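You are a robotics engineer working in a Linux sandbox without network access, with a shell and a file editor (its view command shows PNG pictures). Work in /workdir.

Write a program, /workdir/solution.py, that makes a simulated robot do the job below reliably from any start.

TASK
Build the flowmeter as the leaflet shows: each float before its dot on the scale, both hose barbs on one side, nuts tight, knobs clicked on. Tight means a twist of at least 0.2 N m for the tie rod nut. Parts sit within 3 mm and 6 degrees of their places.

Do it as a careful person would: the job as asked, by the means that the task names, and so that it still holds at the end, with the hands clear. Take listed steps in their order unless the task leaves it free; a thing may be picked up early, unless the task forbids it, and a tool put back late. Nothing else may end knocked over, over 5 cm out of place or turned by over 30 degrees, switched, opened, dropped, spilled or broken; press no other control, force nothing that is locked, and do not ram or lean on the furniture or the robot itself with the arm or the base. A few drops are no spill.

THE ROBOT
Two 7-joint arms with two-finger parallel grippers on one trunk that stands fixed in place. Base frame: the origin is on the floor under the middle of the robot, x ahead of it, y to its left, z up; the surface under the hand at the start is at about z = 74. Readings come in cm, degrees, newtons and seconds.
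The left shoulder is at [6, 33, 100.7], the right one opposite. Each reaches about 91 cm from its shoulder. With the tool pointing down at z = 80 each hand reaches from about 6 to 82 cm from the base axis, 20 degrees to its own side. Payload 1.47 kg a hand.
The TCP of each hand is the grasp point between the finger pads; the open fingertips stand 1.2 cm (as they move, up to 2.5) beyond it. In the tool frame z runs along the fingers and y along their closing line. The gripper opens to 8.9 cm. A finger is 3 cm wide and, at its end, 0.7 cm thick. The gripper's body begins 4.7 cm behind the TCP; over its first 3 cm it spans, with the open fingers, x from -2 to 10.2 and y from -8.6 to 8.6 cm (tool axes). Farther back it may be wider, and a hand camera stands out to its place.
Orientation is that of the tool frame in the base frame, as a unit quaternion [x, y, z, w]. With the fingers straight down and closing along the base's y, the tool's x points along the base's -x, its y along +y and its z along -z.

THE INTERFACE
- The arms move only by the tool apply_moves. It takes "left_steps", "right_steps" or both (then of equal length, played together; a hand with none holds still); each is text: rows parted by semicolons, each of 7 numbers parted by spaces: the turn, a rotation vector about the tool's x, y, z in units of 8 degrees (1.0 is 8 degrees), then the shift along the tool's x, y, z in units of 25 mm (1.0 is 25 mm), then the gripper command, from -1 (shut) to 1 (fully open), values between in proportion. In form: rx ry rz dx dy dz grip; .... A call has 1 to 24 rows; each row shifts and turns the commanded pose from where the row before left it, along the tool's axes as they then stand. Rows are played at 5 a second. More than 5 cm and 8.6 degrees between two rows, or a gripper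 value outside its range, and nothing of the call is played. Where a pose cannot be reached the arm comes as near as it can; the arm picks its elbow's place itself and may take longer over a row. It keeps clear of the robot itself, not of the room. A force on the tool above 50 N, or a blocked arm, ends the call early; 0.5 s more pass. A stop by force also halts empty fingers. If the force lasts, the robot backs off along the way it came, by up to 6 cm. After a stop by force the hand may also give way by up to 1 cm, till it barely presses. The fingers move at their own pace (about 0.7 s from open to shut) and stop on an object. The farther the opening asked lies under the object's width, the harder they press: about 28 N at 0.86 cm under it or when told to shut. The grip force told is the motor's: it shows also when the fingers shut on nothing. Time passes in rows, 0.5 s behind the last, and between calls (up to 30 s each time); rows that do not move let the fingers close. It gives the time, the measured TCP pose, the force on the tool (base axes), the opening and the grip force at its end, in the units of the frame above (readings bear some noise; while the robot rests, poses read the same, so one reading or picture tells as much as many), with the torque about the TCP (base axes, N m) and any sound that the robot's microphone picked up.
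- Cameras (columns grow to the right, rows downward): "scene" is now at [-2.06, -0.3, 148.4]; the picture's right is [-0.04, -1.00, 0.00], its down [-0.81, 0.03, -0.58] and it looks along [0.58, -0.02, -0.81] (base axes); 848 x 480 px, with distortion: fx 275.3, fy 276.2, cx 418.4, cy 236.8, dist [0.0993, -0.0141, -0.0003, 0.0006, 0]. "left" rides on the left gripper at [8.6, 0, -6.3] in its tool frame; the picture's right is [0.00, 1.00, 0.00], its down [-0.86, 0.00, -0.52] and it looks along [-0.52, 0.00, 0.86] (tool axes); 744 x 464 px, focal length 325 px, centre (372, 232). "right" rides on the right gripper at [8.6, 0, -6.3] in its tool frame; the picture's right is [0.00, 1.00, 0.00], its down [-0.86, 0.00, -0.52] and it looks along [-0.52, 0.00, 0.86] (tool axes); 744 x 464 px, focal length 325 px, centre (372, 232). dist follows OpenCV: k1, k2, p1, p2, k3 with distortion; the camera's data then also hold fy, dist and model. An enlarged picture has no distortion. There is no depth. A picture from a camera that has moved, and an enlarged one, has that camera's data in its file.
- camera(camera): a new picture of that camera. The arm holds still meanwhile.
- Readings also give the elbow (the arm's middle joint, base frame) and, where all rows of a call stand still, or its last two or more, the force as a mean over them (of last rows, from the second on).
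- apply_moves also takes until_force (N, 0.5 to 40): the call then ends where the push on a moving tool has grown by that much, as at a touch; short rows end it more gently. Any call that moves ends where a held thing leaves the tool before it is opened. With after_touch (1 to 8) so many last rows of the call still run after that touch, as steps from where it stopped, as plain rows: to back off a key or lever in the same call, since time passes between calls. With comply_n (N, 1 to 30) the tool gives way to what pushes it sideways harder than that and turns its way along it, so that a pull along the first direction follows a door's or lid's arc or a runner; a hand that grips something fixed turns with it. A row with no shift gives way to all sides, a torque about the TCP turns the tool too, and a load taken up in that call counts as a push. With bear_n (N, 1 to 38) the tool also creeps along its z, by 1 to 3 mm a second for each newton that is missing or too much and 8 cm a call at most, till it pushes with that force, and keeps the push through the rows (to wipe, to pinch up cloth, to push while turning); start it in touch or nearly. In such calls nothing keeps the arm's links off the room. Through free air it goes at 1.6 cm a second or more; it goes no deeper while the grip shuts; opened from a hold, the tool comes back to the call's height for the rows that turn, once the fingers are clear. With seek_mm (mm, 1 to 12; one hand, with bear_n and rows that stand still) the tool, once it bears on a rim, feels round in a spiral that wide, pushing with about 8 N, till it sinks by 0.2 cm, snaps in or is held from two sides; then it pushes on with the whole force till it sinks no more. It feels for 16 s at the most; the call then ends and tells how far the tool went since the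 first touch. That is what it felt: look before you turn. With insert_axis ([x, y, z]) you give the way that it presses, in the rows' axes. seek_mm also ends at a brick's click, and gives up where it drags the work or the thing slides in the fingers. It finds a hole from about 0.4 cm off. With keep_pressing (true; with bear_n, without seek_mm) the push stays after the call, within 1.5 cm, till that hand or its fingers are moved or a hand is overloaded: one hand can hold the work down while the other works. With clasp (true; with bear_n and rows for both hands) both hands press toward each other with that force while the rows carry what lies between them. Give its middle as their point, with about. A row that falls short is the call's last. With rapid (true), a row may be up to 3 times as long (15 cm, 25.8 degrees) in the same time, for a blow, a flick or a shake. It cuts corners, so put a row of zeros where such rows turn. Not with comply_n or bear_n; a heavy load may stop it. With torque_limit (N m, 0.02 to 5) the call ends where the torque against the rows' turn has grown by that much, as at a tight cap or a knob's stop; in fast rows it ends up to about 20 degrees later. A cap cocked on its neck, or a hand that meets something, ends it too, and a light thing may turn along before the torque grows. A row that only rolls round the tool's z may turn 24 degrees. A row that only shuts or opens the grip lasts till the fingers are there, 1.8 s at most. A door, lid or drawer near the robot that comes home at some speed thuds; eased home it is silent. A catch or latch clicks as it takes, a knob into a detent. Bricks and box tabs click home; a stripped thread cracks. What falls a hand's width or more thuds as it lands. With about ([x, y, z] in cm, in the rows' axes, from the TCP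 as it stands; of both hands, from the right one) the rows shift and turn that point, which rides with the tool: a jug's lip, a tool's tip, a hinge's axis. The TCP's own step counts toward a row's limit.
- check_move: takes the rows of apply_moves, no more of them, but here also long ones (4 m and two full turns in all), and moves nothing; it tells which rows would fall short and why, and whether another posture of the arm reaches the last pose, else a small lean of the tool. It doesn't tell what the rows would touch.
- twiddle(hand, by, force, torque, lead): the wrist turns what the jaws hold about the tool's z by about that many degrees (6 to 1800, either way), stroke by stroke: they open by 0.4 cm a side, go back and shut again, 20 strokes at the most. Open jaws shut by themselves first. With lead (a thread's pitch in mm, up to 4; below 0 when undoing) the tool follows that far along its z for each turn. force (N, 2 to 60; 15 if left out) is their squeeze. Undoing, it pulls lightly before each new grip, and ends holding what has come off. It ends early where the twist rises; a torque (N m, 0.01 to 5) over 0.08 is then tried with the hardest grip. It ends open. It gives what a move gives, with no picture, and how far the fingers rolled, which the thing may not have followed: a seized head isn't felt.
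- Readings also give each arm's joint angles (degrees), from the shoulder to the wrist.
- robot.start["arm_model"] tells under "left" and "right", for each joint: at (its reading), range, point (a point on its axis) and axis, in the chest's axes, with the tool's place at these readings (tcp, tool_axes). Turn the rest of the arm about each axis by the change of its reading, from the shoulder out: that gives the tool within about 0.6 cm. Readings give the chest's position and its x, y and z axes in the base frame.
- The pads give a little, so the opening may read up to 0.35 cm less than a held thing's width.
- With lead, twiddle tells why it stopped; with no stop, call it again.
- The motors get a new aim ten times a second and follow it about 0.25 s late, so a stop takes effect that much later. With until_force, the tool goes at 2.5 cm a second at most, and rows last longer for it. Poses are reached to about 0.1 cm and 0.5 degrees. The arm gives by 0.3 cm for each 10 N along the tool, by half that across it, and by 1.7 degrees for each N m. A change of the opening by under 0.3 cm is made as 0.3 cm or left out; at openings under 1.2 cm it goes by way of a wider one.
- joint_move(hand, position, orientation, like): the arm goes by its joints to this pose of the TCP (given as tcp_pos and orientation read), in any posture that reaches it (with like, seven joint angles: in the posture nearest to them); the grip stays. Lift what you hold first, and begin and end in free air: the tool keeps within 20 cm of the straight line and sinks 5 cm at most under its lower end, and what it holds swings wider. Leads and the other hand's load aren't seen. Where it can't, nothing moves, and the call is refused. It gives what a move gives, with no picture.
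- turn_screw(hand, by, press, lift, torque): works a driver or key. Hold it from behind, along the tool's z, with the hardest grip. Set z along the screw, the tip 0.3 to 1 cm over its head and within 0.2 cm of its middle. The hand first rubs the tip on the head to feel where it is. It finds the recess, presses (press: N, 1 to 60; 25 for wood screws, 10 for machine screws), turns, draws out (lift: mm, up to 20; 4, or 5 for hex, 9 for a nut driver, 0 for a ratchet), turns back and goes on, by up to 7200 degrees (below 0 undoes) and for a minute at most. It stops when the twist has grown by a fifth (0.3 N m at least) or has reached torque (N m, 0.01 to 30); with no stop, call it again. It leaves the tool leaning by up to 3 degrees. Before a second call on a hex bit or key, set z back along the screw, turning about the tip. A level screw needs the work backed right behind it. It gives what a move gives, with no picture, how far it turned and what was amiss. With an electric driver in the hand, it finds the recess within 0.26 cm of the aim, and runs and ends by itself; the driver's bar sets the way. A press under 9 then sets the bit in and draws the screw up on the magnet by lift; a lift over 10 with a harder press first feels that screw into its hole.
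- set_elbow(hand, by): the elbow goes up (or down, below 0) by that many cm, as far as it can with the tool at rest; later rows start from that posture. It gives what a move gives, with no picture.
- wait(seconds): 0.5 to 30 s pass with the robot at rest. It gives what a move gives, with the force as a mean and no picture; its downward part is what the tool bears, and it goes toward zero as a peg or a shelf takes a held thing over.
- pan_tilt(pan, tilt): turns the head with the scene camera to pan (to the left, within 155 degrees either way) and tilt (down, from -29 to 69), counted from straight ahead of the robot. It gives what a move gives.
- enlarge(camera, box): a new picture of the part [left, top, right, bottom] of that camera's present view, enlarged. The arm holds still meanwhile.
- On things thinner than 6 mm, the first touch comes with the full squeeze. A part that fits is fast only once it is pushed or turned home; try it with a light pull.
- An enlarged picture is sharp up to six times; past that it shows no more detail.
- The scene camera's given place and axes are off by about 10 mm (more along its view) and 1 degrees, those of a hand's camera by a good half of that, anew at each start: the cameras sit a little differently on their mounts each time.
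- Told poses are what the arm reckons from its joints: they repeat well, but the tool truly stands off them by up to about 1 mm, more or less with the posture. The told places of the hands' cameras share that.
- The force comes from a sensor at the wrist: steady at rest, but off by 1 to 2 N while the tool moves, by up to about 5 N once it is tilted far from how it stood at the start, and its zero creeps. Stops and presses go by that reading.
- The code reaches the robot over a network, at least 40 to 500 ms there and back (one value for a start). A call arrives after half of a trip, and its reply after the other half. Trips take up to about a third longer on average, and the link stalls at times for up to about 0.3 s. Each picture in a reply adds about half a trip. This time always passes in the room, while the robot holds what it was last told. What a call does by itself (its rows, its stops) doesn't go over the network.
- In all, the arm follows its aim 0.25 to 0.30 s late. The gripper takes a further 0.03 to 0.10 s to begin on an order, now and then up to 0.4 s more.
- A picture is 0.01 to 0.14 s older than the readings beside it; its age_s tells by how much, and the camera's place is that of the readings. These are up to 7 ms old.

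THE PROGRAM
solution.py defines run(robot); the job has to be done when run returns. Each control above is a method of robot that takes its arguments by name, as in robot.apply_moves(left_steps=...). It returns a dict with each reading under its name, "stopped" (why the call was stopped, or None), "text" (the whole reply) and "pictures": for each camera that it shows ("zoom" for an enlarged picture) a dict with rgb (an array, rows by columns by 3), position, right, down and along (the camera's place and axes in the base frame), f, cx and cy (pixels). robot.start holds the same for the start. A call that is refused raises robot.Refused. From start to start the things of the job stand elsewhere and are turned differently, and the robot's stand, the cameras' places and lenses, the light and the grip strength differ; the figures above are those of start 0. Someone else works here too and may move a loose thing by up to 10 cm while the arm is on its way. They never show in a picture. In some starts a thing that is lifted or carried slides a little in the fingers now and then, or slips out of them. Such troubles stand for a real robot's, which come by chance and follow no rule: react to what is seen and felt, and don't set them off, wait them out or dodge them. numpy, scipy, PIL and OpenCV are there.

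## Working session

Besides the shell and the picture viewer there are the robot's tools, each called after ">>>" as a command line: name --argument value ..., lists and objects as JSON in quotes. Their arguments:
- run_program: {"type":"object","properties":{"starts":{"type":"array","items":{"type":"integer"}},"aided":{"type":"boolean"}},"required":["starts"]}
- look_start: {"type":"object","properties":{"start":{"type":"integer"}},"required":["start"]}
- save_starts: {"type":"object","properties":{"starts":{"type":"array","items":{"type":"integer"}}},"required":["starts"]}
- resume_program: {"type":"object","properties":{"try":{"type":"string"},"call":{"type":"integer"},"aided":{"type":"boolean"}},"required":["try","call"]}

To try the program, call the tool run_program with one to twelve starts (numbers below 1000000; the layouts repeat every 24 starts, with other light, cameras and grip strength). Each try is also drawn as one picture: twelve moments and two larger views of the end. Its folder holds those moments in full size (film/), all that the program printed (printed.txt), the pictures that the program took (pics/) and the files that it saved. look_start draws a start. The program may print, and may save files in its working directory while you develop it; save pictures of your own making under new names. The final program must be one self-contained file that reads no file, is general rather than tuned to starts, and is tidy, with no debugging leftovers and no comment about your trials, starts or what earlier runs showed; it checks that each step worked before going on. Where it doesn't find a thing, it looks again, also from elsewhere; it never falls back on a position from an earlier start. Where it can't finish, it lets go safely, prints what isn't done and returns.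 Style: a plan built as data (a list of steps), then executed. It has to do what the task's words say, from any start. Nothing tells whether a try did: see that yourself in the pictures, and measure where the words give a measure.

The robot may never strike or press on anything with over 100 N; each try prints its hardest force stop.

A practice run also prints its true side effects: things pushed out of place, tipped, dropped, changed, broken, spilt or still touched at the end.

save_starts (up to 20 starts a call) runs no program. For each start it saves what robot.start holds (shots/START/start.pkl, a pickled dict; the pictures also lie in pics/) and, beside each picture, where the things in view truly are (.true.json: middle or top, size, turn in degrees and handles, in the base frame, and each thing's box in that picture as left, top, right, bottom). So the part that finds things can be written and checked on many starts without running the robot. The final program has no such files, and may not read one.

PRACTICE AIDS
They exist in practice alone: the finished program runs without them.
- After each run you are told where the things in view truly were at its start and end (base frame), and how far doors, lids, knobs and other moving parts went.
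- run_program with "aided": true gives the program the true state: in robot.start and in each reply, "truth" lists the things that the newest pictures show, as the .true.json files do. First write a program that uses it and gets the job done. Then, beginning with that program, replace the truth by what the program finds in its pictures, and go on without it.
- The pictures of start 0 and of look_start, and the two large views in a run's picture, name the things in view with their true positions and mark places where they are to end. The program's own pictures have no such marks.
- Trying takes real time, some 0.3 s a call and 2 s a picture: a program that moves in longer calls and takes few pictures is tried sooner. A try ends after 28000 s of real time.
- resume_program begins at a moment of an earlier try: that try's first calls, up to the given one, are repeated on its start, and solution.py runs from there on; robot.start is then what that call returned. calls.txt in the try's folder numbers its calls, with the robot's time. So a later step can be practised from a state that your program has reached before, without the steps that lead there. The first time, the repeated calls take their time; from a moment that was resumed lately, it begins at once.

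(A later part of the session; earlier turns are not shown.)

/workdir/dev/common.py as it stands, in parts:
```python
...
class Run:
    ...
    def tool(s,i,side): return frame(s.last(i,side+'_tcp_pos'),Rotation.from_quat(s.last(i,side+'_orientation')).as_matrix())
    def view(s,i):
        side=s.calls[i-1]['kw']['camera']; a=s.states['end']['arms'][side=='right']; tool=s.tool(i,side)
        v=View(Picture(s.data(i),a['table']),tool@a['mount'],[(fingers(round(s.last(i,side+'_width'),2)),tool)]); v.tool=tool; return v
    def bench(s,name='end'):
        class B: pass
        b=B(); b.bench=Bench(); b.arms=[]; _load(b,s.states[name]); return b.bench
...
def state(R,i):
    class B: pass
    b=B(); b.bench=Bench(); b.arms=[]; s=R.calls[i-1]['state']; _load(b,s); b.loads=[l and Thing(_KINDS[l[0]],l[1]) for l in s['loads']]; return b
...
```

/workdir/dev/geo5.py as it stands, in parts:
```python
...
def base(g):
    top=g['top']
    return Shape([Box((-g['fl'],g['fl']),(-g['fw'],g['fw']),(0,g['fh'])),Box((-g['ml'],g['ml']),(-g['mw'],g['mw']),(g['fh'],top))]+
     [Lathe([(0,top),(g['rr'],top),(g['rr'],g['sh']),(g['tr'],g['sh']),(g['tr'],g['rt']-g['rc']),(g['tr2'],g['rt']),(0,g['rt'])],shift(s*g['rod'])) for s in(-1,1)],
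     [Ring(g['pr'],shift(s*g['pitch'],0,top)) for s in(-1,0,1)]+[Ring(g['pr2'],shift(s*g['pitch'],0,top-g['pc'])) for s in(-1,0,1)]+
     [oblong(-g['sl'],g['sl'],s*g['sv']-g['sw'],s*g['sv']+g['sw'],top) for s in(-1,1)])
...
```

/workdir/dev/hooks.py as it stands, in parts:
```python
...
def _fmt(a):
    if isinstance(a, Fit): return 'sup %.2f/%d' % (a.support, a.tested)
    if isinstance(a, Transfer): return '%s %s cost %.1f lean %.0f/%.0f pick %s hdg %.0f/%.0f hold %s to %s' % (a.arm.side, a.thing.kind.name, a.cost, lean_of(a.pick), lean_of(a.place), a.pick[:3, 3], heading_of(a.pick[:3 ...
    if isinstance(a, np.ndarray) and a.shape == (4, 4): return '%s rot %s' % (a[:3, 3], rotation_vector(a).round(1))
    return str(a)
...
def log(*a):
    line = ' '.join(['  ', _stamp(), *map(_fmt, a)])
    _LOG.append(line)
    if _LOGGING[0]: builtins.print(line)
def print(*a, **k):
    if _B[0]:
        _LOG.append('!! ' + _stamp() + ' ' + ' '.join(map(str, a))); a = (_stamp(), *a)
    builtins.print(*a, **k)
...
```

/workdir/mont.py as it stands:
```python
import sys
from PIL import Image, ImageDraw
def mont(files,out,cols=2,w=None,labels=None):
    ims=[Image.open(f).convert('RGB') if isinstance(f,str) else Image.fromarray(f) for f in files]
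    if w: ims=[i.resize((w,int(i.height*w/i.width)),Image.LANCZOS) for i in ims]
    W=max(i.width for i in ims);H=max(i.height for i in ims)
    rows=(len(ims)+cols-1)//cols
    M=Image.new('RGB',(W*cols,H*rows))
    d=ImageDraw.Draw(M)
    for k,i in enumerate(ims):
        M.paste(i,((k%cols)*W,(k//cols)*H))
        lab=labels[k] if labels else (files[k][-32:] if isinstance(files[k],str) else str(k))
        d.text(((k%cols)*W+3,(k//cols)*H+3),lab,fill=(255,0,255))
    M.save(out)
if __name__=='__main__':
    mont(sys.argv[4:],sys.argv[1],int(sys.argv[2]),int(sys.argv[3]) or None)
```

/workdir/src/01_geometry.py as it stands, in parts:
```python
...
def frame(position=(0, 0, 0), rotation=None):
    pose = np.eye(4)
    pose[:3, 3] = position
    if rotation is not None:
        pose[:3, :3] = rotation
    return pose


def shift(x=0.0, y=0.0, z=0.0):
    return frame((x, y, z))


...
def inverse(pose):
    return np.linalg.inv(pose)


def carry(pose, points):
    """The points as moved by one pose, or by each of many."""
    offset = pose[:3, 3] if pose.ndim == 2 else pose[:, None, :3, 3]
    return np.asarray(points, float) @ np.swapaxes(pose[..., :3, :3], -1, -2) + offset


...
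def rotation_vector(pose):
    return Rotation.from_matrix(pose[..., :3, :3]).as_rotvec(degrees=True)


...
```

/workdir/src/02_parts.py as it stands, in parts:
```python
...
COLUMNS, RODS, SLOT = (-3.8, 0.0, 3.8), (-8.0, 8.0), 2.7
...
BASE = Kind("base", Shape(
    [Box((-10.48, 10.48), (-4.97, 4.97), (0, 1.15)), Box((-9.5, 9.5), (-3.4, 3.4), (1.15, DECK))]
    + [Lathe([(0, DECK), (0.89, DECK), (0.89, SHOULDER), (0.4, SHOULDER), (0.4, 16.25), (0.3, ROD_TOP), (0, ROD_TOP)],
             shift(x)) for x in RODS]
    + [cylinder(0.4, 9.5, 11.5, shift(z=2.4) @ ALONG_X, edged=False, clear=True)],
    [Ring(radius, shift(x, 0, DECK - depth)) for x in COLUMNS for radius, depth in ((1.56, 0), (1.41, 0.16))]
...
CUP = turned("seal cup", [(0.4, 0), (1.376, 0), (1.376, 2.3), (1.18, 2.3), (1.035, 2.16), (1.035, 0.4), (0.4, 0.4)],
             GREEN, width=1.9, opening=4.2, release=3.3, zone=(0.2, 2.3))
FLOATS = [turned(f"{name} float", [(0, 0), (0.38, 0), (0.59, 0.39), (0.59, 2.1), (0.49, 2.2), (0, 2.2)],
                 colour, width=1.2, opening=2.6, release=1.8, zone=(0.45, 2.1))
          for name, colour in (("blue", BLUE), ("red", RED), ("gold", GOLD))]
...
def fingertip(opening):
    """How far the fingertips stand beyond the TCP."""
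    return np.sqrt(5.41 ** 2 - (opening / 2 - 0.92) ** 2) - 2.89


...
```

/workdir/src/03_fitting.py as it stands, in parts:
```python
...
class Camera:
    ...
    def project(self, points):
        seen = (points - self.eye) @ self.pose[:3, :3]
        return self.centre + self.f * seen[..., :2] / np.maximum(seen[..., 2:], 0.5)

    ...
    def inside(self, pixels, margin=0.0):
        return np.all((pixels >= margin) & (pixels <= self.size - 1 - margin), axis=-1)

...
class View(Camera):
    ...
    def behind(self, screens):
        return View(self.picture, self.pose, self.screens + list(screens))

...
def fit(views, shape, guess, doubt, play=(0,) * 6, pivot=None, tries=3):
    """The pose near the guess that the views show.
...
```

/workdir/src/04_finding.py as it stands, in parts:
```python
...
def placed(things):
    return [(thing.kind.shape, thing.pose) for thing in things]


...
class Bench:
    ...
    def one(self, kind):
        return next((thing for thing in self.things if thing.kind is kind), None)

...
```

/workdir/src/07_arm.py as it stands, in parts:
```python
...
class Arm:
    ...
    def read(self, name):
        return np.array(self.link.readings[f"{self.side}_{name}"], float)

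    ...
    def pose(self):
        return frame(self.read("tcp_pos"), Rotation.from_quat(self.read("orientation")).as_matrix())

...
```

View /workdir/tmp/a.png

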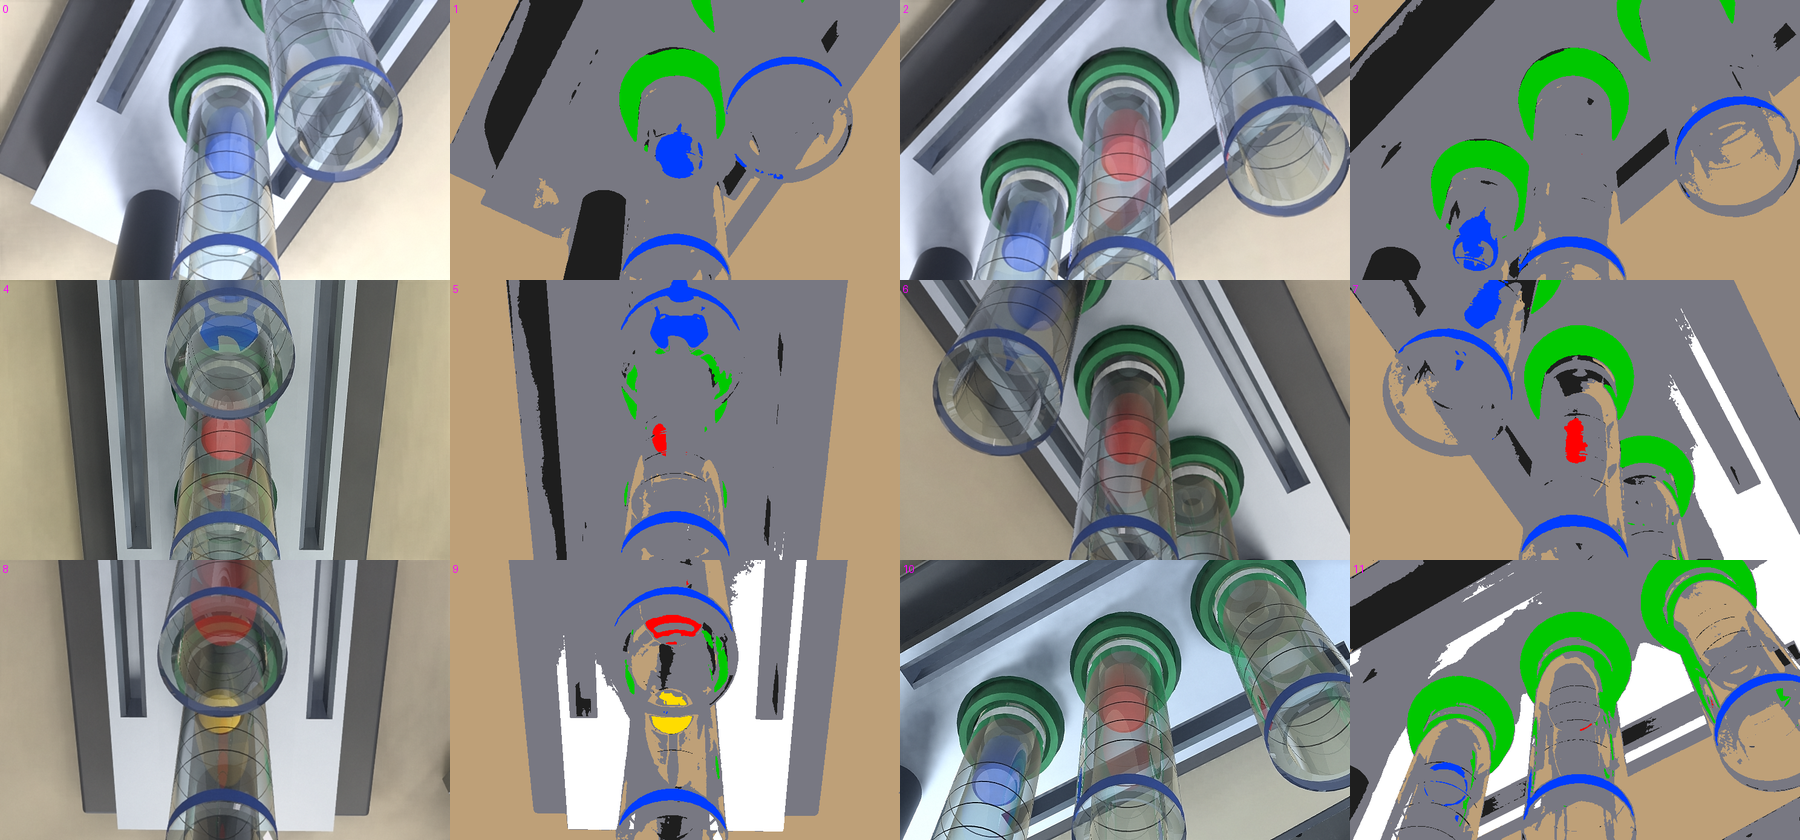

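```bash
cd /workdir && cat > tmp/e1.py <<'E'
exec(open('dev/common.py').read())
import re
for d in sorted(glob.glob('runs/014*')):
    R=Run(d[5:])
    for m in re.finditer(r'== float (\d) .*?\[(\d+) \d+s\] float [01]',open(d+'/log.txt').read(),re.S):
        k,c=int(m[1]),int(m[2]); v=R.view(c); b=state(R,c); base=b.bench.one(BASE); out=[]
        for x in COLUMNS:
            pts=carry(base.pose@shift(x,0,5.2),FLOATS[0].shape.cloud*(.7,.7,1)); px=np.round(v.project(pts)).astype(int); ok=v.inside(px)
            if ok.mean()<.9: out.append('-'*22); continue
            t=v.picture.tint[px[ok,1],px[ok,0]]-v.picture.table
            out.append('b%5.2f r%5.2f g%5.2f  '%(np.percentile(-t[:,1],80),np.percentile(t[:,0],80),np.percentile(t[:,1],80)))
        print(d[5:].ljust(12),k,*out,v.picture.table)
E
python tmp/e1.py
```

```text
014_start0   1 b 0.60 r-0.22 g-0.51   b 0.12 r-0.10 g-0.03   ---------------------- [0.039 0.203 5.211]
014_start0   2 ---------------------- b 0.17 r 0.50 g-0.15   ---------------------- [0.054 0.192 5.145]
014_start12  1 b 0.50 r-0.09 g-0.22   b 0.11 r-0.07 g-0.01   ---------------------- [0.035 0.093 5.072]
014_start12  2 b 0.47 r-0.07 g-0.17   b 0.05 r 0.50 g-0.01   b 0.14 r-0.11 g-0.09   [0.038 0.1   4.846]
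014_start21  1 b 0.45 r-0.15 g-0.18   ---------------------- ---------------------- [-0.012  0.064  5.167]
014_start21  2 b 0.44 r-0.16 g-0.35   b 0.04 r 0.50 g-0.01   b 0.02 r-0.03 g 0.02   [-0.016  0.065  5.129]
014_start8   1 b 0.51 r-0.20 g-0.38   ---------------------- ---------------------- [0.04  0.077 5.417]
014_start8   2 b 0.48 r-0.22 g-0.42   b 0.15 r 0.47 g-0.12   b 0.19 r-0.12 g-0.15   [0.043 0.075 5.364]
014_start9   1 b 0.56 r-0.18 g-0.31   ---------------------- ---------------------- [0.064 0.136 4.991]
014_start9   2 ---------------------- b 0.14 r 0.64 g-0.06   b 0.14 r-0.12 g-0.07   [0.064 0.136 5.077]
014_start9   3 ---------------------- ---------------------- b 0.09 r 0.09 g 0.47   [0.061 0.123 5.089]
```

```bash
cd /workdir && cat >> dev/common.py <<'E'
import re
class Still:
    def __init__(s,R,c,b):
        s.side=R.calls[c-1]['kw']['camera']; s.pose=R.tool(c,s.side); s.width=R.last(c,s.side+'_width'); s.load=b.loads[s.side=='right']
def holds(pre,kind=''):
    for d in sorted(glob.glob('/workdir/runs/'+pre+'*')):
        R=Run(os.path.basename(d)); seen=set()
        for m in re.finditer(r'\[(\d+) \d+s\] hold (.*?) sup',open(d+'/log.txt').read()):
            c=int(m[1])
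            if c not in seen and re.search(kind,m[2]): seen.add(c); yield R,c
E
cat > tmp/e2.py <<'E'
exec(open('dev/common.py').read())
np.set_printoptions(precision=2)
last=None
for R,c in holds(sys.argv[1],sys.argv[2]):
    b=state(R,c); arm=Still(R,c,b); kind=arm.load.kind; rigid=arm.pose@arm.load.pose
    if last and last[0] is R and c-last[1]<13: last=(R,c); continue
    last=(R,c)
    squash = np.diag([1.01, (arm.width + 0.05) / (2 * CUP.shape.high[1]), 1, 1]) if kind is CUP else np.eye(4)
    views=[R.view(i).behind(placed(t for t in b.bench.things if t.kind is BASE or t.seat)) for i in(c-1,c)]
    pivot = frame(carry(arm.pose, (fingertip(kind.width) - 0.7) * Z), rigid[:3, :3]); out=[]
    for g,doubt,tries in ((0,(0.3, 0, 0.3, 0, 4, 0), 3), (-.5,(0.6, 0, 1.0, 0, 8, 0), 6)):
        t=time.time(); f=fit(views, kind.shape, shift(z=g)@rigid @ squash, doubt, (0, 0.05, 0, 0.7, 0, 0.3 * (not kind.round)), pivot,tries)
        d=inverse(rigid)@f.pose@inverse(squash); out.append('%s %s %5.1f %.1fs'%(_fmt(f),d[:3,3],rotation_vector(d)[1],time.time()-t))
    print(R.dir[-11:],c,kind.name,*out,sep=' | ',flush=True)
E
python tmp/e2.py 014 tube$ & python tmp/e2.py 014_start9 '[^e]$|plate' > tmp/o2; wait; cat tmp/o2
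```

```text
/014_start0 | 100 | flow tube | sup 0.95/582 [-0.02  0.05  0.1 ]  -0.6 0.6s | sup 0.95/582 [-0.02  0.05  0.1 ]  -0.6 1.2s
/014_start0 | 118 | flow tube | sup 0.94/587 [-0.08 -0.    0.04]  -0.0 0.6s | sup 0.94/587 [-0.08 -0.    0.04]  -0.0 1.2s
/014_start0 | 151 | flow tube | sup 0.93/558 [-0.    0.   -0.16]   0.7 0.7s | sup 0.93/556 [ 0.   -0.   -0.17]   0.8 1.3s
014_start12 | 178 | flow tube | sup 0.84/547 [-0.42 -0.   -0.24]   4.8 0.6s | sup 0.94/561 [-0.1  -0.   -0.93]  -0.2 1.1s
014_start12 | 292 | flow tube | sup 0.91/574 [ 0.13  0.03 -0.23]  -1.0 0.5s | sup 0.92/572 [ 0.14  0.03 -0.24]  -0.9 1.1s
014_start12 | 315 | flow tube | sup 0.92/567 [0.02 0.01 0.1 ]  -0.7 0.6s | sup 0.93/567 [0.02 0.01 0.11]  -0.7 1.2s
014_start12 | 334 | flow tube | sup 0.92/576 [ 0.02 -0.    0.05]  -0.6 0.6s | sup 0.92/576 [0.02 0.   0.06]  -0.6 1.3s
014_start21 | 193 | flow tube | sup 0.95/603 [-0.01 -0.02  0.12]  -0.9 0.6s | sup 0.95/603 [-0.01 -0.02  0.13]  -0.9 1.3s
014_start21 | 211 | flow tube | sup 0.95/619 [-0.03 -0.05  0.18]   0.5 0.7s | sup 0.84/647 [ 0.27  0.   -0.75]  -2.6 1.5s
014_start21 | 227 | flow tube | sup 0.94/684 [ 0.04 -0.04 -0.07]  -1.0 0.9s | sup 0.85/739 [ 0.25  0.   -1.02]  -2.5 1.8s
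/014_start8 | 94 | flow tube | sup 0.92/547 [ 0.05 -0.06 -0.14]   0.3 0.7s | sup 0.90/555 [ 0.02 -0.06  0.02]  -0.7 1.3s
/014_start8 | 113 | flow tube | sup 0.92/582 [-0.01  0.06  0.01]  -0.7 0.6s | sup 0.92/582 [-0.01  0.06  0.02]  -0.8 1.2s
/014_start8 | 129 | flow tube | sup 0.89/554 [ 0.08 -0.08 -0.11]  -0.1 0.7s | sup 0.90/559 [-0.   -0.09  0.08]  -0.4 1.6s
/014_start9 | 146 | flow tube | sup 0.93/600 [-0.12 -0.02  0.2 ]   0.5 0.9s | sup 0.93/600 [-0.12 -0.02  0.2 ]   0.5 1.7s
/014_start9 | 161 | flow tube | sup 0.93/529 [-0.09  0.05  0.05]  -0.0 0.7s | sup 0.93/535 [-0.09  0.05  0.1 ]  -0.7 1.4s
/014_start9 | 178 | flow tube | sup 0.93/524 [-0.02 -0.04  0.09]  -0.9 0.8s | sup 0.93/524 [-0.03 -0.04  0.09]  -1.0 1.5s
/014_start9 | 21 | seal cup | sup 0.95/522 [ 0.12  0.   -0.04]   0.3 0.5s | sup 0.95/522 [ 0.13  0.   -0.04]   0.3 1.0s
/014_start9 | 59 | seal cup | sup 0.94/513 [ 0.24  0.   -0.06]   0.8 0.5s | sup 0.94/512 [ 0.25  0.   -0.06]   0.8 1.0s
/014_start9 | 75 | seal cup | sup 0.90/617 [ 0.11 -0.02 -0.1 ]   0.4 0.5s | sup 0.90/619 [ 0.12 -0.02 -0.11]   0.4 1.1s
/014_start9 | 120 | seal cup | sup 0.85/641 [ 0.19  0.   -0.2 ]   1.4 0.6s | sup 0.85/641 [ 0.2  0.  -0.2]   1.4 1.3s
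/014_start9 | 197 | blue float | sup 0.87/276 [-0.12  0.01  0.21]   0.1 0.4s | sup 0.86/276 [-0.14  0.01  0.23]   0.2 0.8s
/014_start9 | 216 | red float | sup 0.91/201 [-0.08 -0.    0.21]   0.0 0.4s | sup 0.91/201 [-0.09 -0.    0.21]   0.0 0.7s
/014_start9 | 233 | gold float | sup 0.89/277 [-0.21  0.01  0.27]   0.0 0.4s | sup 0.88/278 [-0.22  0.01  0.29]  -0.1 0.8s
/014_start9 | 252 | float stop | sup 0.92/307 [-0.05  0.01  0.04]   0.6 0.4s | sup 0.92/307 [-0.05  0.01  0.04]   0.7 0.8s
/014_start9 | 266 | float stop | sup 0.87/326 [ 0.   -0.    0.03]   0.1 0.4s | sup 0.87/326 [ 0.   -0.    0.02]   0.1 0.8s
/014_start9 | 290 | float stop | sup 0.88/316 [-0.03  0.    0.16]   1.2 0.4s | sup 0.88/317 [-0.03  0.    0.17]   1.3 0.9s
/014_start9 | 308 | tube guard | sup 0.80/468 [ 0.16  0.05 -0.15]  -0.2 0.6s | sup 0.81/488 [ 0.16  0.05 -0.02]   2.6 1.2s
/014_start9 | 404 | scale plate | sup 0.91/134 [-0.02  0.    0.1 ]   0.1 0.5s | sup 0.88/144 [0.25 0.01 0.14]   0.4 1.0s
/014_start9 | 422 | valve block | sup 0.91/958 [0.02 0.01 0.01]  -1.1 0.8s | sup 0.91/958 [0.02 0.01 0.01]  -1.1 1.5s
/014_start9 | 440 | nut | sup 0.97/332 [ 0.02 -0.    0.07]   0.5 0.5s | sup 0.97/332 [ 0.02 -0.    0.07]   0.5 1.0s
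/014_start9 | 462 | nut | sup 0.97/323 [ 0.08 -0.01  0.03]  -0.1 0.5s | sup 0.97/323 [ 0.08 -0.01  0.03]  -0.1 1.0s
/014_start9 | 484 | knob | sup 0.97/325 [ 0.05 -0.    0.07]   0.1 0.5s | sup 0.97/325 [ 0.05 -0.    0.07]   0.1 0.9s
/014_start9 | 514 | knob | sup 0.96/319 [ 0.01 -0.01  0.02]   0.0 0.5s | sup 0.96/319 [ 0.01 -0.01  0.02]   0.0 1.0s
/014_start9 | 547 | knob | sup 0.94/322 [ 0.06 -0.02  0.06]   0.2 0.5s | sup 0.94/322 [ 0.06 -0.02  0.06]   0.2 1.1s
/014_start9 | 578 | knob | sup 0.96/323 [ 0.01 -0.    0.02]  -0.4 0.5s | sup 0.96/323 [ 0.01 -0.    0.02]  -0.4 1.1s
/014_start9 | 602 | knob | sup 0.98/325 [-0.01 -0.01  0.09]  -0.3 0.5s | sup 0.98/325 [-0.01 -0.01  0.09]  -0.3 1.1s
/014_start9 | 626 | knob | sup 0.97/327 [-0.08 -0.01  0.1 ]  -0.2 0.5s | sup 0.97/327 [-0.08 -0.    0.09]  -0.0 1.1s
/014_start9 | 651 | knob | sup 0.96/321 [ 0.03 -0.    0.03]   0.0 0.5s | sup 0.96/321 [ 0.03 -0.    0.03]   0.0 1.1s
/014_start9 | 673 | knob | sup 0.97/318 [ 0.16 -0.02  0.1 ]   0.1 0.5s | sup 0.97/318 [ 0.16 -0.02  0.1 ]   0.1 1.1s
/014_start9 | 706 | knob | sup 0.97/323 [ 0.07 -0.    0.03]  -0.3 0.5s | sup 0.97/323 [ 0.07 -0.    0.03]  -0.3 1.1s
```

```bash
cd /workdir && cat > dev/stats.py <<'E'
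import sys,glob,re,numpy as np,collections
np.set_printoptions(precision=2,suppress=True,linewidth=200)
S=collections.defaultdict(list); num=lambda s:[float(x) for x in s.split()]
for pre in sys.argv[1:]:
  for f in sorted(glob.glob('/workdir/runs/'+pre+'*/log.txt')):
    kind=None; fresh=False
    for l in open(f):
        if m:=re.search(r'\] grip (.*?) ([\d.]+) ',l): kind=m[1].split()[-1]; fresh=True; nf=0; S['width',kind].append([float(m[2])])
        if m:=re.search(r'\] (hold|verify|mouth|inspect|refit) (.*?) sup ([\d.]+)/(\d+) \[(.*?)\] rot \[(.*?)\]',l):
            if m[1]=='hold':
                if not fresh: continue
                fresh=False
            S[m[1],m[2].split()[-1]].append([float(m[3])]+num(m[5])+num(m[6]))
        if m:=re.search(r'\] examine (.*?) sup ([\d.]+)',l): S['examine',m[1].split()[-1]].append([float(m[2])])
        if m:=re.search(r'felt \[(.*?)\]',l):
            nf+=1
            if nf==1: S['felt',kind].append(num(m[1]))
for k in sorted(S):
    a=np.array(S[k]); 
    if k[0]=='felt': print(*k,len(a),'z',np.sort(a[:,2])[[0,len(a)//2]],np.sort(a[:,2])[-6:],'xy sd',a[:,:2].std(0))
    elif a.shape[1]==1: print(*k,len(a),np.sort(a[:,0])[[0,len(a)//2,-1]])
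    else: print(*k,len(a),'sup',np.sort(a[:,0])[:3],np.median(a[:,0]).round(2),'med',np.median(a[:,1:],0),'mad',1.5*np.median(abs(a[:,1:]-np.median(a[:,1:],0)),0),'max',abs(a[:,1:]).max(0))
E
python dev/stats.py 014; grep -h -E 'verify (tube guard|scale)|hold (tube guard|scale)' runs/013*/printed.txt | cut -c1-150; grep -h -E ' tow |locate' runs/014*/log.txt | cut -c1-150 | head -60
```

```text
examine cup 26 [0.92 0.96 0.98]
examine float 13 [0.81 0.91 0.94]
examine knob 3 [0.92 0.94 0.94]
examine nut 2 [0.91 0.94 0.94]
examine stop 4 [0.75 0.79 0.81]
felt block 2 z [-0.09  0.1 ] [-0.09  0.1 ] xy sd [0.01 0.02]
felt cup 24 z [-0.22  0.07] [0.72 0.73 0.77 0.8  0.8  0.84] xy sd [0.04 0.06]
felt float 12 z [-0.05  0.02] [0.02 0.06 0.07 0.07 0.08 0.1 ] xy sd [0.04 0.05]
felt guard 1 z [1.14 1.14] [1.14] xy sd [0. 0.]
felt knob 9 z [-0.26  0.3 ] [-0.19  0.3   0.35  0.36  0.37  0.37] xy sd [0.03 0.05]
felt nut 2 z [-0.    0.03] [-0.    0.03] xy sd [0.01 0.06]
felt plate 1 z [0.1 0.1] [0.1] xy sd [0. 0.]
felt stop 4 z [-0.    0.01] [-0.   -0.    0.01  0.03] xy sd [0.04 0.04]
felt tube 16 z [-0.1   0.07] [0.07 0.08 0.08 0.13 1.63 2.34] xy sd [0.04 0.08]
hold block 2 sup [0.91 0.92] 0.92 med [-0.01  0.01  0.03  0.1  -0.25 -0.05] mad [0.04 0.01 0.02 0.   1.28 0.08] max [0.04 0.02 0.04 0.1  1.1  0.1 ]
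hold cup 24 sup [0.85 0.87 0.88] 0.92 med [ 0.08  0.   -0.07 -0.1   0.45  0.  ] mad [0.06 0.01 0.05 0.45 0.23 0.  ] max [0.24 0.04 0.2  0.8  1.4  0.  ]
hold float 12 sup [0.81 0.81 0.82] 0.85 med [-0.1   0.    0.12  0.   -0.1   0.  ] mad [0.06 0.   0.04 0.08 0.3  0.  ] max [0.21 0.03 0.27 0.2  0.6  0.  ]
hold guard 1 sup [0.8] 0.8 med [ 0.16  0.05 -0.15  0.2  -0.2  -0.1 ] mad [0. 0. 0. 0. 0. 0.] max [0.16 0.05 0.15 0.2  0.2  0.1 ]
hold knob 9 sup [0.94 0.96 0.96] 0.97 med [ 0.03 -0.01  0.06  0.1   0.    0.  ] mad [0.04 0.01 0.04 0.15 0.3  0.  ] max [0.16 0.02 0.1  0.3  0.4  0.  ]
hold nut 2 sup [0.97 0.97] 0.97 med [ 0.05 -0.01  0.05  0.1   0.2   0.  ] mad [0.04 0.01 0.03 0.   0.45 0.  ] max [0.08 0.01 0.07 0.1  0.5  0.  ]
hold plate 1 sup [0.91] 0.91 med [-0.02  0.    0.1  -0.1   0.1  -0.2 ] mad [0. 0. 0. 0. 0. 0.] max [0.02 0.   0.1  0.1  0.1  0.2 ]
hold stop 4 sup [0.87 0.88 0.88] 0.88 med [-0.01  0.    0.04 -0.25  0.35  0.  ] mad [0.04 0.01 0.05 0.23 0.83 0.  ] max [0.07 0.01 0.16 0.4  1.2  0.  ]
hold tube 16 sup [0.84 0.89 0.91] 0.93 med [-0.01  0.    0.04  0.   -0.35  0.  ] mad [0.06 0.05 0.14 0.3  0.83 0.  ] max [0.42 0.08 0.24 0.6  4.8  0.  ]
inspect float 21 sup [0.35 0.39 0.42] 0.61 med [ 0.09  0.01  0.   -0.2  -0.1   0.  ] mad [0.42 0.39 0.   0.45 0.15 0.  ] max [0.44 0.35 0.01 0.8  0.2  0.  ]
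inspect guard 1 sup [0.77] 0.77 med [ 0.13 -0.16  0.   -0.1   0.   -0.9 ] mad [0. 0. 0. 0. 0. 0.] max [0.13 0.16 0.   0.1  0.   0.9 ]
inspect knob 7 sup [0.9  0.92 0.92] 0.93 med [-0.07  0.02  0.03  0.1  -0.2   0.  ] mad [0.06 0.05 0.01 0.45 0.3  0.  ] max [0.14 0.09 0.04 0.6  0.4  0.  ]
inspect plate 1 sup [0.97] 0.97 med [-0.04  0.02  0.    0.   -0.3   0.2 ] mad [0. 0. 0. 0. 0. 0.] max [0.04 0.02 0.   0.   0.3  0.2 ]
inspect tube 15 sup [0.85 0.86 0.86] 0.87 med [ 0.02 -0.01  0.06 -0.2   0.    0.  ] mad [0.01 0.03 0.02 0.3  0.15 0.  ] max [0.05 0.13 0.08 1.1  0.4  0.  ]
mouth cup 31 sup [0.97 0.97 0.98] 0.98 med [-0.01  0.01  0.    0.    0.    0.  ] mad [0.03 0.04 0.   0.   0.   0.  ] max [0.06 0.05 0.   0.   0.   0.  ]
mouth tube 14 sup [0.86 0.86 0.86] 0.88 med [0.   0.01 0.   0.   0.   0.  ] mad [0.08 0.06 0.   0.   0.   0.  ] max [0.13 0.1  0.   0.   0.   0.  ]
refit base 144 sup [0.5  0.61 0.7 ] 0.87 med [0.   0.   0.01 0.   0.   0.  ] mad [0.06 0.06 0.04 0.15 0.15 0.15] max [ 0.6   1.95  0.22  0.8   0.7  13.3 ]
refit block 2 sup [0.93 0.96] 0.94 med [-0.08  0.12  0.    0.    0.    0.  ] mad [0.04 0.11 0.   0.   0.   0.15] max [0.11 0.2  0.   0.   0.   0.1 ]
refit rack 15 sup [0.82 0.85 0.87] 0.9 med [-0.01 -0.01  0.01  0.    0.    0.  ] mad [0.03 0.08 0.04 0.15 0.   0.15] max [0.07 0.46 0.09 0.4  0.2  0.2 ]
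refit stand 2 sup [0.85 0.95] 0.9 med [ 0.05  0.19  0.05  0.15 -0.05 -1.05] mad [0.08 0.33 0.04 0.08 0.08 0.38] max [0.1  0.41 0.08 0.2  0.1  1.3 ]
refit tube 1 sup [0.68] 0.68 med [0.31 0.2  0.04 0.   0.   0.  ] mad [0. 0. 0. 0. 0. 0.] max [0.31 0.2  0.04 0.   0.   0.  ]
verify block 1 sup [0.94] 0.94 med [-0.06 -0.02 -0.08 -0.3   0.    0.  ] mad [0. 0. 0. 0. 0. 0.] max [0.06 0.02 0.08 0.3  0.   0.  ]
verify cup 17 sup [0.93 0.95 0.96] 0.97 med [ 0.01  0.02 -0.04  0.2   0.    0.  ] mad [0.03 0.05 0.05 0.15 0.15 0.  ] max [0.07 0.09 0.17 0.3  0.4  0.  ]
verify guard 3 sup [0.41 0.44 0.61] 0.44 med [ 0.04  0.06 -0.02  0.1   0.3  -0.1 ] mad [0.05 0.02 0.06 0.3  0.   0.15] max [0.07 0.07 0.06 0.6  0.3  0.4 ]
verify knob 9 sup [0.93 0.93 0.94] 0.94 med [ 0.02  0.    0.06  0.1  -0.2   0.  ] mad [0.06 0.03 0.01 0.3  0.15 0.  ] max [0.07 0.06 0.08 0.5  0.3  0.  ]
verify nut 2 sup [0.93 0.94] 0.94 med [-0.03 -0.02 -0.06 -0.1   0.85  0.  ] mad [0.03 0.01 0.03 0.15 0.07 0.  ] max [0.05 0.03 0.08 0.2  0.9  0.  ]
verify plate 1 sup [0.95] 0.95 med [ 0.01  0.01 -0.03 -0.2   0.    0.  ] mad [0. 0. 0. 0. 0. 0.] max [0.01 0.01 0.03 0.2  0.   0.  ]
verify stop 3 sup [0.79 0.79 0.86] 0.79 med [-0.02 -0.01  0.03 -0.1   0.2   0.  ] mad [0.1  0.03 0.04 0.15 0.3  0.  ] max [0.1  0.05 0.08 0.4  0.6  0.  ]
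verify tube 15 sup [0.79 0.86 0.86] 0.88 med [-0.03 -0.01  0.07  0.   -0.2   0.  ] mad [0.04 0.03 0.04 0.15 0.15 0.  ] max [0.17 0.08 0.12 0.4  0.8  0.  ]
width block 2 [3.19 3.2  3.2 ]
width cup 25 [1.83 1.88 1.95]
width float 32 [0.   0.   1.21]
width guard 1 [0.4 0.4 0.4]
width knob 9 [1.95 1.95 1.99]
width nut 2 [2.52 2.56 2.56]
width plate 1 [0.4 0.4 0.4]
width rod 7 [1.76 1.76 1.8 ]
width stop 4 [1.99 1.99 2.  ]
width tube 16 [1.91 1.99 2.01]
   [285 502s] hold tube guard sup 0.86/621 [-0.21 -0.01 -0.08] rot [0.1 0.1 0.1]
   [298 525s] verify tube guard sup 0.74/210 [ 0.    0.02 -0.02] rot [ 0.4 -0.  -0.1]
   [314 556s] hold scale plate sup 0.96/383 [ 0.57 -0.02 -0.4 ] rot [-0.  -3.4  0.2]
   [322 572s] verify scale plate sup 0.97/146 [-0.    0.06 -0.11] rot [-0.1 -0.1  0.1]
   [356 729s] hold tube guard sup 0.81/677 [ 0.13 -0.01 -0.23] rot [-0.1 -0.1 -0.1]
   [363 747s] verify tube guard sup 0.87/220 [-0.    0.02 -0.11] rot [0.3 0.  0.3]
   [373 765s] hold scale plate sup 0.87/138 [-0.09 -0.    0.16] rot [ 0.  -0.2 -0.1]
   [383 785s] verify scale plate sup 0.96/98 [ 0.01 -0.   -0.01] rot [0.1 0.6 0.3]
   [6 5s] locate leaflet sup 0.70/315 1
   [6 5s] locate rack sup 0.45/711 sup 0.53/795 sup 0.77/762 sup 0.53/691 1
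   [6 5s] locate base sup 0.69/1212 sup 0.34/1303 sup 0.30/1213 1.83
   [6 5s] locate stand sup 0.79/1049 0.33
   [6 5s] locate valve block sup 0.72/647 -1.33
   [11 23s] locate stand sup 0.78/1049 0.33
   [13 27s] locate stand sup 0.68/1573 sup 0.06/530 sup 0.06/622 0.89
   [6 7s] locate leaflet sup 0.35/241 sup 0.55/223 sup 0.55/223 1
   [6 7s] locate rack sup 0.36/836 sup 0.39/919 sup 0.60/893 sup 0.43/771 sup 0.39/919 sup 0.60/893 sup 0.43/771 sup 0.36/836 sup 0.35/836 sup 0.39/91
   [6 7s] locate base sup 0.61/1029 sup 0.33/815 sup 0.31/1072 1.33
   [6 7s] locate stand sup 0.05/312 sup 0.64/415 sup 0.05/288 0.89
   [6 7s] locate valve block sup 0.59/626 sup 0.34/636 sup 0.43/624 -1.0
   [41 96s] tow -8.0 0.0 14.0 right 22.500000000000004
   [54 127s] tow 8.0 105.0 2.0 left 22.368816847748985
   [6 5s] locate leaflet sup 0.34/359 sup 0.26/235 sup 0.47/384 1
   [6 5s] locate rack sup 0.49/895 sup 0.73/1023 sup 0.58/789 sup 0.52/585 1
   [6 5s] locate base sup 0.75/1150 -1.0
   [6 5s] locate stand sup 0.74/426 1.0
   [6 5s] locate valve block sup 0.87/304 1.0
   [11 22s] locate leaflet sup 0.66/688 sup 0.44/724 sup 0.46/725 1
   [6 5s] locate leaflet sup 0.56/150 sup 0.42/154 sup 0.28/235 1
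   [6 5s] locate rack sup 0.27/815 sup 0.38/827 sup 0.59/888 sup 0.36/787 sup 0.37/836 sup 0.49/895 sup 0.35/787 sup 0.24/810 sup 0.29/562 sup 0.31/52
   [6 5s] locate base sup 0.60/650 sup 0.40/645 sup 0.60/636 -1.0
   [6 5s] locate stand sup 0.63/507 sup 0.61/684 sup 0.48/687 -1.89
   [6 5s] locate valve block sup 0.65/587 sup 0.28/134 sup 0.48/578 0.0
   [11 27s] locate valve block sup 0.73/888 1.67
   [65 123s] tow 8.0 -105.0 18.0 right 29.999999999999993
   [92 188s] tow 8.0 0.0 8.0 right 15.082536221614939
   [105 218s] tow -8.0 105.0 16.0 right 29.928759983095592
   [6 5s] locate leaflet sup 0.65/261 sup 0.44/262 sup 0.29/286 1
   [6 5s] locate rack sup 0.37/722 sup 0.51/828 sup 0.77/761 sup 0.52/666 1
   [6 5s] locate base sup 0.66/1219 sup 0.34/1166 sup 0.37/1222 -1.17
   [6 5s] locate stand sup 0.41/499 sup 0.64/713 sup 0.60/607 1.0
   [6 5s] locate valve block sup 0.65/665 sup 0.45/666 sup 0.45/656 -1.67
   [6 5s] locate leaflet sup 0.64/203 sup 0.36/212 sup 0.27/403 1
   [6 5s] locate rack sup 0.36/829 sup 0.53/917 sup 0.83/921 sup 0.58/792 1
   [6 5s] locate base sup 0.71/983 2.0
   [6 5s] locate stand sup 0.68/652 sup 0.33/783 sup 0.03/194 1.0
   [6 5s] locate valve block sup 0.80/639 -1.33
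   [28 46s] tow 8.0 105.0 2.0 right 15.000000000000018
   [37 64s] tow 8.0 75.0 8.0 right 14.937591804249411
```

```bash
cd /workdir && grep -B4 -A3 -E 'felt \[ ?-?[0-9.]+ +-?[0-9.]+ +(0\.[678]|1\.6)' runs/014_start{0,8,17,21}/log.txt runs/014_start9/log.txt | grep -v guard | cut -c15-190 | head -120
```

```text
0/log.txt-   [46 104s] plan right seal cup cost 2.5 lean 8/7 pick [ 74.34 -32.57  77.84] hdg 15/68 hold [-0.59  0.    3.91] to [53.52 -3.5  80.44]
0/log.txt-   [49 110s] grip seal cup 1.87 28.3 [0.5 0.2 2.1]
0/log.txt-   [53 117s] hold seal cup sup 0.90/595 [ 0.03 -0.02 -0.07] rot [-0.4 -0.1  0. ]
0/log.txt-   [53 117s] refit base sup 0.91/1777 [ 0.03 -0.03  0.  ] rot [-0.3 -0.1 -0. ]
0/log.txt:   [56 124s]   felt [ 0.   -0.07  0.77] [ 0.1 -0.5  0.1]
0/log.txt-   [60 126s] hold seal cup sup 0.90/600 [-0.01 -0.01  0.02] rot [-0.2 -0.3 -0. ]
0/log.txt-   [60 126s] refit base sup 0.90/1783 [ 0.01 -0.01  0.03] rot [-0.   0.1 -0. ]
0/log.txt-   [62 133s]   felt [ 0.07 -0.07  0.07] [ 0.3 -0.3  0.4]

0/log.txt-   [67 140s] plan right seal cup cost 6.9 lean 15/15 pick [51.44 15.23 77.99] hdg 90/68 hold [-1.59  0.    3.8 ] to [53.14  0.75 80.61]
0/log.txt-   [70 146s] grip seal cup 1.87 28.1 [-0.1 -0.2  0.8]
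0/log.txt-   [75 154s] hold seal cup sup 0.87/623 [ 0.09  0.02 -0.08] rot [ 0.5  0.7 -0. ]
0/log.txt-   [75 154s] refit base sup 0.93/1498 [ 0.05 -0.02  0.01] rot [ 0.1 -0.2  0.1]
0/log.txt:   [77 160s]   felt [-0.01 -0.08  0.72] [-0.5  0.  -0.2]
0/log.txt-   [81 163s] hold seal cup sup 0.86/630 [-0.01  0.01  0.01] rot [0.1 0.  0. ]
0/log.txt-   [81 163s] refit base sup 0.87/1477 [-0.08 -0.01  0.01] rot [ 0.1  0.3 -0.1]
0/log.txt-   [83 170s]   felt [-0.03  0.04 -0.07] [0.  0.4 0.7]

0/log.txt-   [114 226s] grip flow tube 2.0 27.5 [ 0.2 -0.3 -0.3]
0/log.txt-   [118 232s] hold flow tube sup 0.94/587 [-0.08 -0.    0.04] rot [-0. -0. -0.]
0/log.txt-   [118 232s] refit base sup 0.94/1755 [ 0.04 -0.04 -0.04] rot [-0.2 -0.1 -0. ]
0/log.txt-   [118 232s] mouth seal cup sup 0.98/193 [0.01 0.04 0.  ] rot [ 0. -0. -0.]
0/log.txt:   [123 241s]   felt [ 0.13 -0.04  1.63] [ 0.   0.3 -0.1]
0/log.txt-   [127 244s] hold flow tube sup 0.93/581 [-0.    0.    0.01] rot [ 0. -0. -0.]
0/log.txt-   [127 244s] refit base sup 0.94/1752 [-0.03 -0.01  0.04] rot [-0.   0.  -0.1]
0/log.txt-   [127 244s] mouth seal cup sup 0.98/202 [0.   0.04 0.  ] rot [-0. -0.  0.]

8/log.txt-   [11 24s] plan right seal cup cost 5.9 lean 15/15 pick [ 50.11 -31.44  78.12] hdg 105/56 hold [-1.59  0.    3.8 ] to [62.36  3.74 80.63]
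8/log.txt-   [14 30s] grip seal cup 1.88 28.1 [0.1 0.2 2.9]
8/log.txt-   [19 39s] hold seal cup sup 0.92/651 [ 0.11 -0.01 -0.15] rot [-0.2  0.6  0. ]
8/log.txt-   [19 39s] refit base sup 0.98/1368 [-0.12  0.15 -0.05] rot [-0.1  0.2 -0. ]
8/log.txt:   [24 49s]   felt [ 0.05 -0.08  0.84] [-0.2  0.1  0.2]
8/log.txt-   [28 52s] hold seal cup sup 0.92/659 [ 0.03 -0.   -0.01] rot [-0.2 -0.4  0. ]
8/log.txt-   [28 52s] refit base sup 0.89/1313 [-0.03 -0.05 -0.01] rot [0.1 0.  0.1]
8/log.txt-   [30 58s]   felt [ 0.05 -0.04  0.02] [-0.3  0.2  0.2]

8/log.txt-   [60 121s] plan left seal cup cost 6.7 lean 30/30 pick [73.37 -3.39 78.31] hdg -15/-34 hold [-2.06  0.    3.7 ] to [61.66 -4.2  80.81]
8/log.txt-   [64 128s] grip seal cup 1.88 27.3 [0.4 0.  0.7]
8/log.txt-   [68 134s] hold seal cup sup 0.90/703 [ 0.09  0.02 -0.18] rot [ 0.3  0.5 -0. ]
8/log.txt-   [68 134s] refit base sup 0.95/1692 [0.06 0.07 0.05] rot [ 0.7 -0.4  0. ]
8/log.txt:   [71 141s]   felt [-0.05 -0.02  0.69] [-0.5  0.4  0.4]
8/log.txt-   [75 144s] hold seal cup sup 0.90/704 [ 0.01 -0.   -0.03] rot [-0.1  0.1  0. ]
8/log.txt-   [75 144s] refit base sup 0.96/1672 [-0.09 -0.02 -0.08] rot [-0.2  0.1 -0.1]
8/log.txt-   [77 150s]   felt [-0.01  0.01 -0.01] [1.  0.1 0. ]

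9/log.txt-   [67 125s] plan right seal cup cost 2.1 lean 7/8 pick [ 58.43 -33.94  78.01] hdg 45/88 hold [-0.59  0.    3.91] to [ 58.62 -10.49  80.67]
9/log.txt-   [71 131s] grip seal cup 1.89 27.9 [-1.  -0.2  2.4]
9/log.txt-   [75 138s] hold seal cup sup 0.90/617 [ 0.11 -0.03 -0.1 ] rot [-0.4  0.4  0. ]
9/log.txt-   [75 138s] refit base sup 0.92/1848 [-0.02  0.05 -0.09] rot [ 0.  -0.   0.1]
9/log.txt:   [77 145s]   felt [-0.01 -0.07  0.8 ] [ 0.1 -0.4  0. ]
9/log.txt-   [81 147s] hold seal cup sup 0.90/628 [ 0.05 -0.01 -0.04] rot [-0.2 -0.5  0. ]
9/log.txt-   [81 147s] refit base sup 0.91/1850 [-0.   -0.03  0.05] rot [-0.2  0.1 -0.1]
9/log.txt:   [86 157s]   felt [ 0.01 -0.01  0.71] [-0.1 -0.3 -0.2]
9/log.txt-   [90 160s] hold seal cup sup 0.90/627 [-0.01 -0.    0.  ] rot [-0.1  0.   0. ]
9/log.txt-   [90 160s] refit base sup 0.95/1840 [ 0.    0.06 -0.01] rot [ 0. -0.  0.]
9/log.txt:   [92 166s]   felt [ 0.05 -0.    0.84] [0.  0.3 0.4]
9/log.txt-   [96 168s] hold seal cup sup 0.90/622 [-0.  0.  0.] rot [-0.   0.1  0. ]
9/log.txt-   [96 168s] refit base sup 0.96/1836 [ 0.02 -0.03 -0.01] rot [0.  0.  0.1]
9/log.txt:   [99 175s]   felt [ 0.   -0.09  0.77] [ 0.1 -0.6  0.3]
9/log.txt-   [103 178s] hold seal cup sup 0.90/627 [-0.02 -0.    0.02] rot [ 0.   0.1 -0. ]
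9/log.txt-   [103 178s] refit base sup 0.94/1841 [-0.03  0.01  0.  ] rot [ 0. -0. -0.]
9/log.txt-   [105 185s]   felt [ 0.02 -0.09  0.1 ] [ 0.  -1.3  0.2]

9/log.txt-   [110 192s] plan right seal cup cost 5.9 lean 15/15 pick [ 50.79 -31.05  78.14] hdg 45/88 hold [-1.59  0.    3.8 ] to [56.83 -6.7  80.77]
9/log.txt-   [116 201s] grip seal cup 1.89 28.0 [-0.3  0.1  0.6]
9/log.txt-   [120 207s] hold seal cup sup 0.85/641 [ 0.19  0.   -0.2 ] rot [ 0.8  1.4 -0. ]
9/log.txt-   [120 207s] refit base sup 0.96/1493 [-0.02 -0.04  0.  ] rot [ 0.2  0.  -0. ]
9/log.txt:   [123 215s]   felt [ 0.01 -0.05  0.73] [-0.2 -0.3  0.3]
9/log.txt-   [127 218s] hold seal cup sup 0.87/647 [-0.02 -0.    0.02] rot [-0.   0.4  0. ]
9/log.txt-   [127 218s] refit base sup 0.83/1449 [-0.06  0.01  0.06] rot [-0.3 -0.  -0. ]
9/log.txt-   [130 226s]   felt [ 0.03 -0.01  0.03] [ 0.2 -0.2 -0.1]

9/log.txt-   [338 619s] refit base sup 0.76/1955 [-0.05 -0.09 -0.12] rot [-0.4  0.1 -0.2]
9/log.txt-   [341 628s]   felt [0.08 0.02 1.  ] [-0.1  0.1  1. ]
9/log.txt-   [345 630s] refit base sup 0.85/1966 [0.01 0.1  0.13] rot [ 0.4 -0.1  0.1]
9/log.txt:   [348 640s]   felt [ 0.01 -0.06  0.78] [0.1 0.  1. ]
9/log.txt-   [352 643s] refit base sup 0.86/1999 [ 0.05 -0.01 -0.02] rot [-0.  -0.1 -0. ]
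9/log.txt:   [355 652s]   felt [-0.01  0.01  0.66] [-0.2  0.2  1. ]
9/log.txt-   [359 655s] refit base sup 0.77/2001 [-0.09 -0.03  0.02] rot [ 0.1 -0.  -0.2]
9/log.txt:   [362 664s]   felt [ 0.02 -0.01  0.77] [-0.1 -0.3  0.8]
9/log.txt-   [366 667s] refit base sup 0.86/2057 [ 0.07  0.04 -0.02] rot [-0.   0.   0.3]
9/log.txt:   [368 675s]   felt [-0.05 -0.01  0.66] [ 0.1 -0.1  1. ]
9/log.txt-   [372 679s] refit base sup 0.86/2107 [ 0.02 -0.    0.01] rot [-0.   0.  -0.1]
9/log.txt-   [374 687s]   felt [ 0.07 -0.01  0.51] [0.1 0.4 0.8]
```

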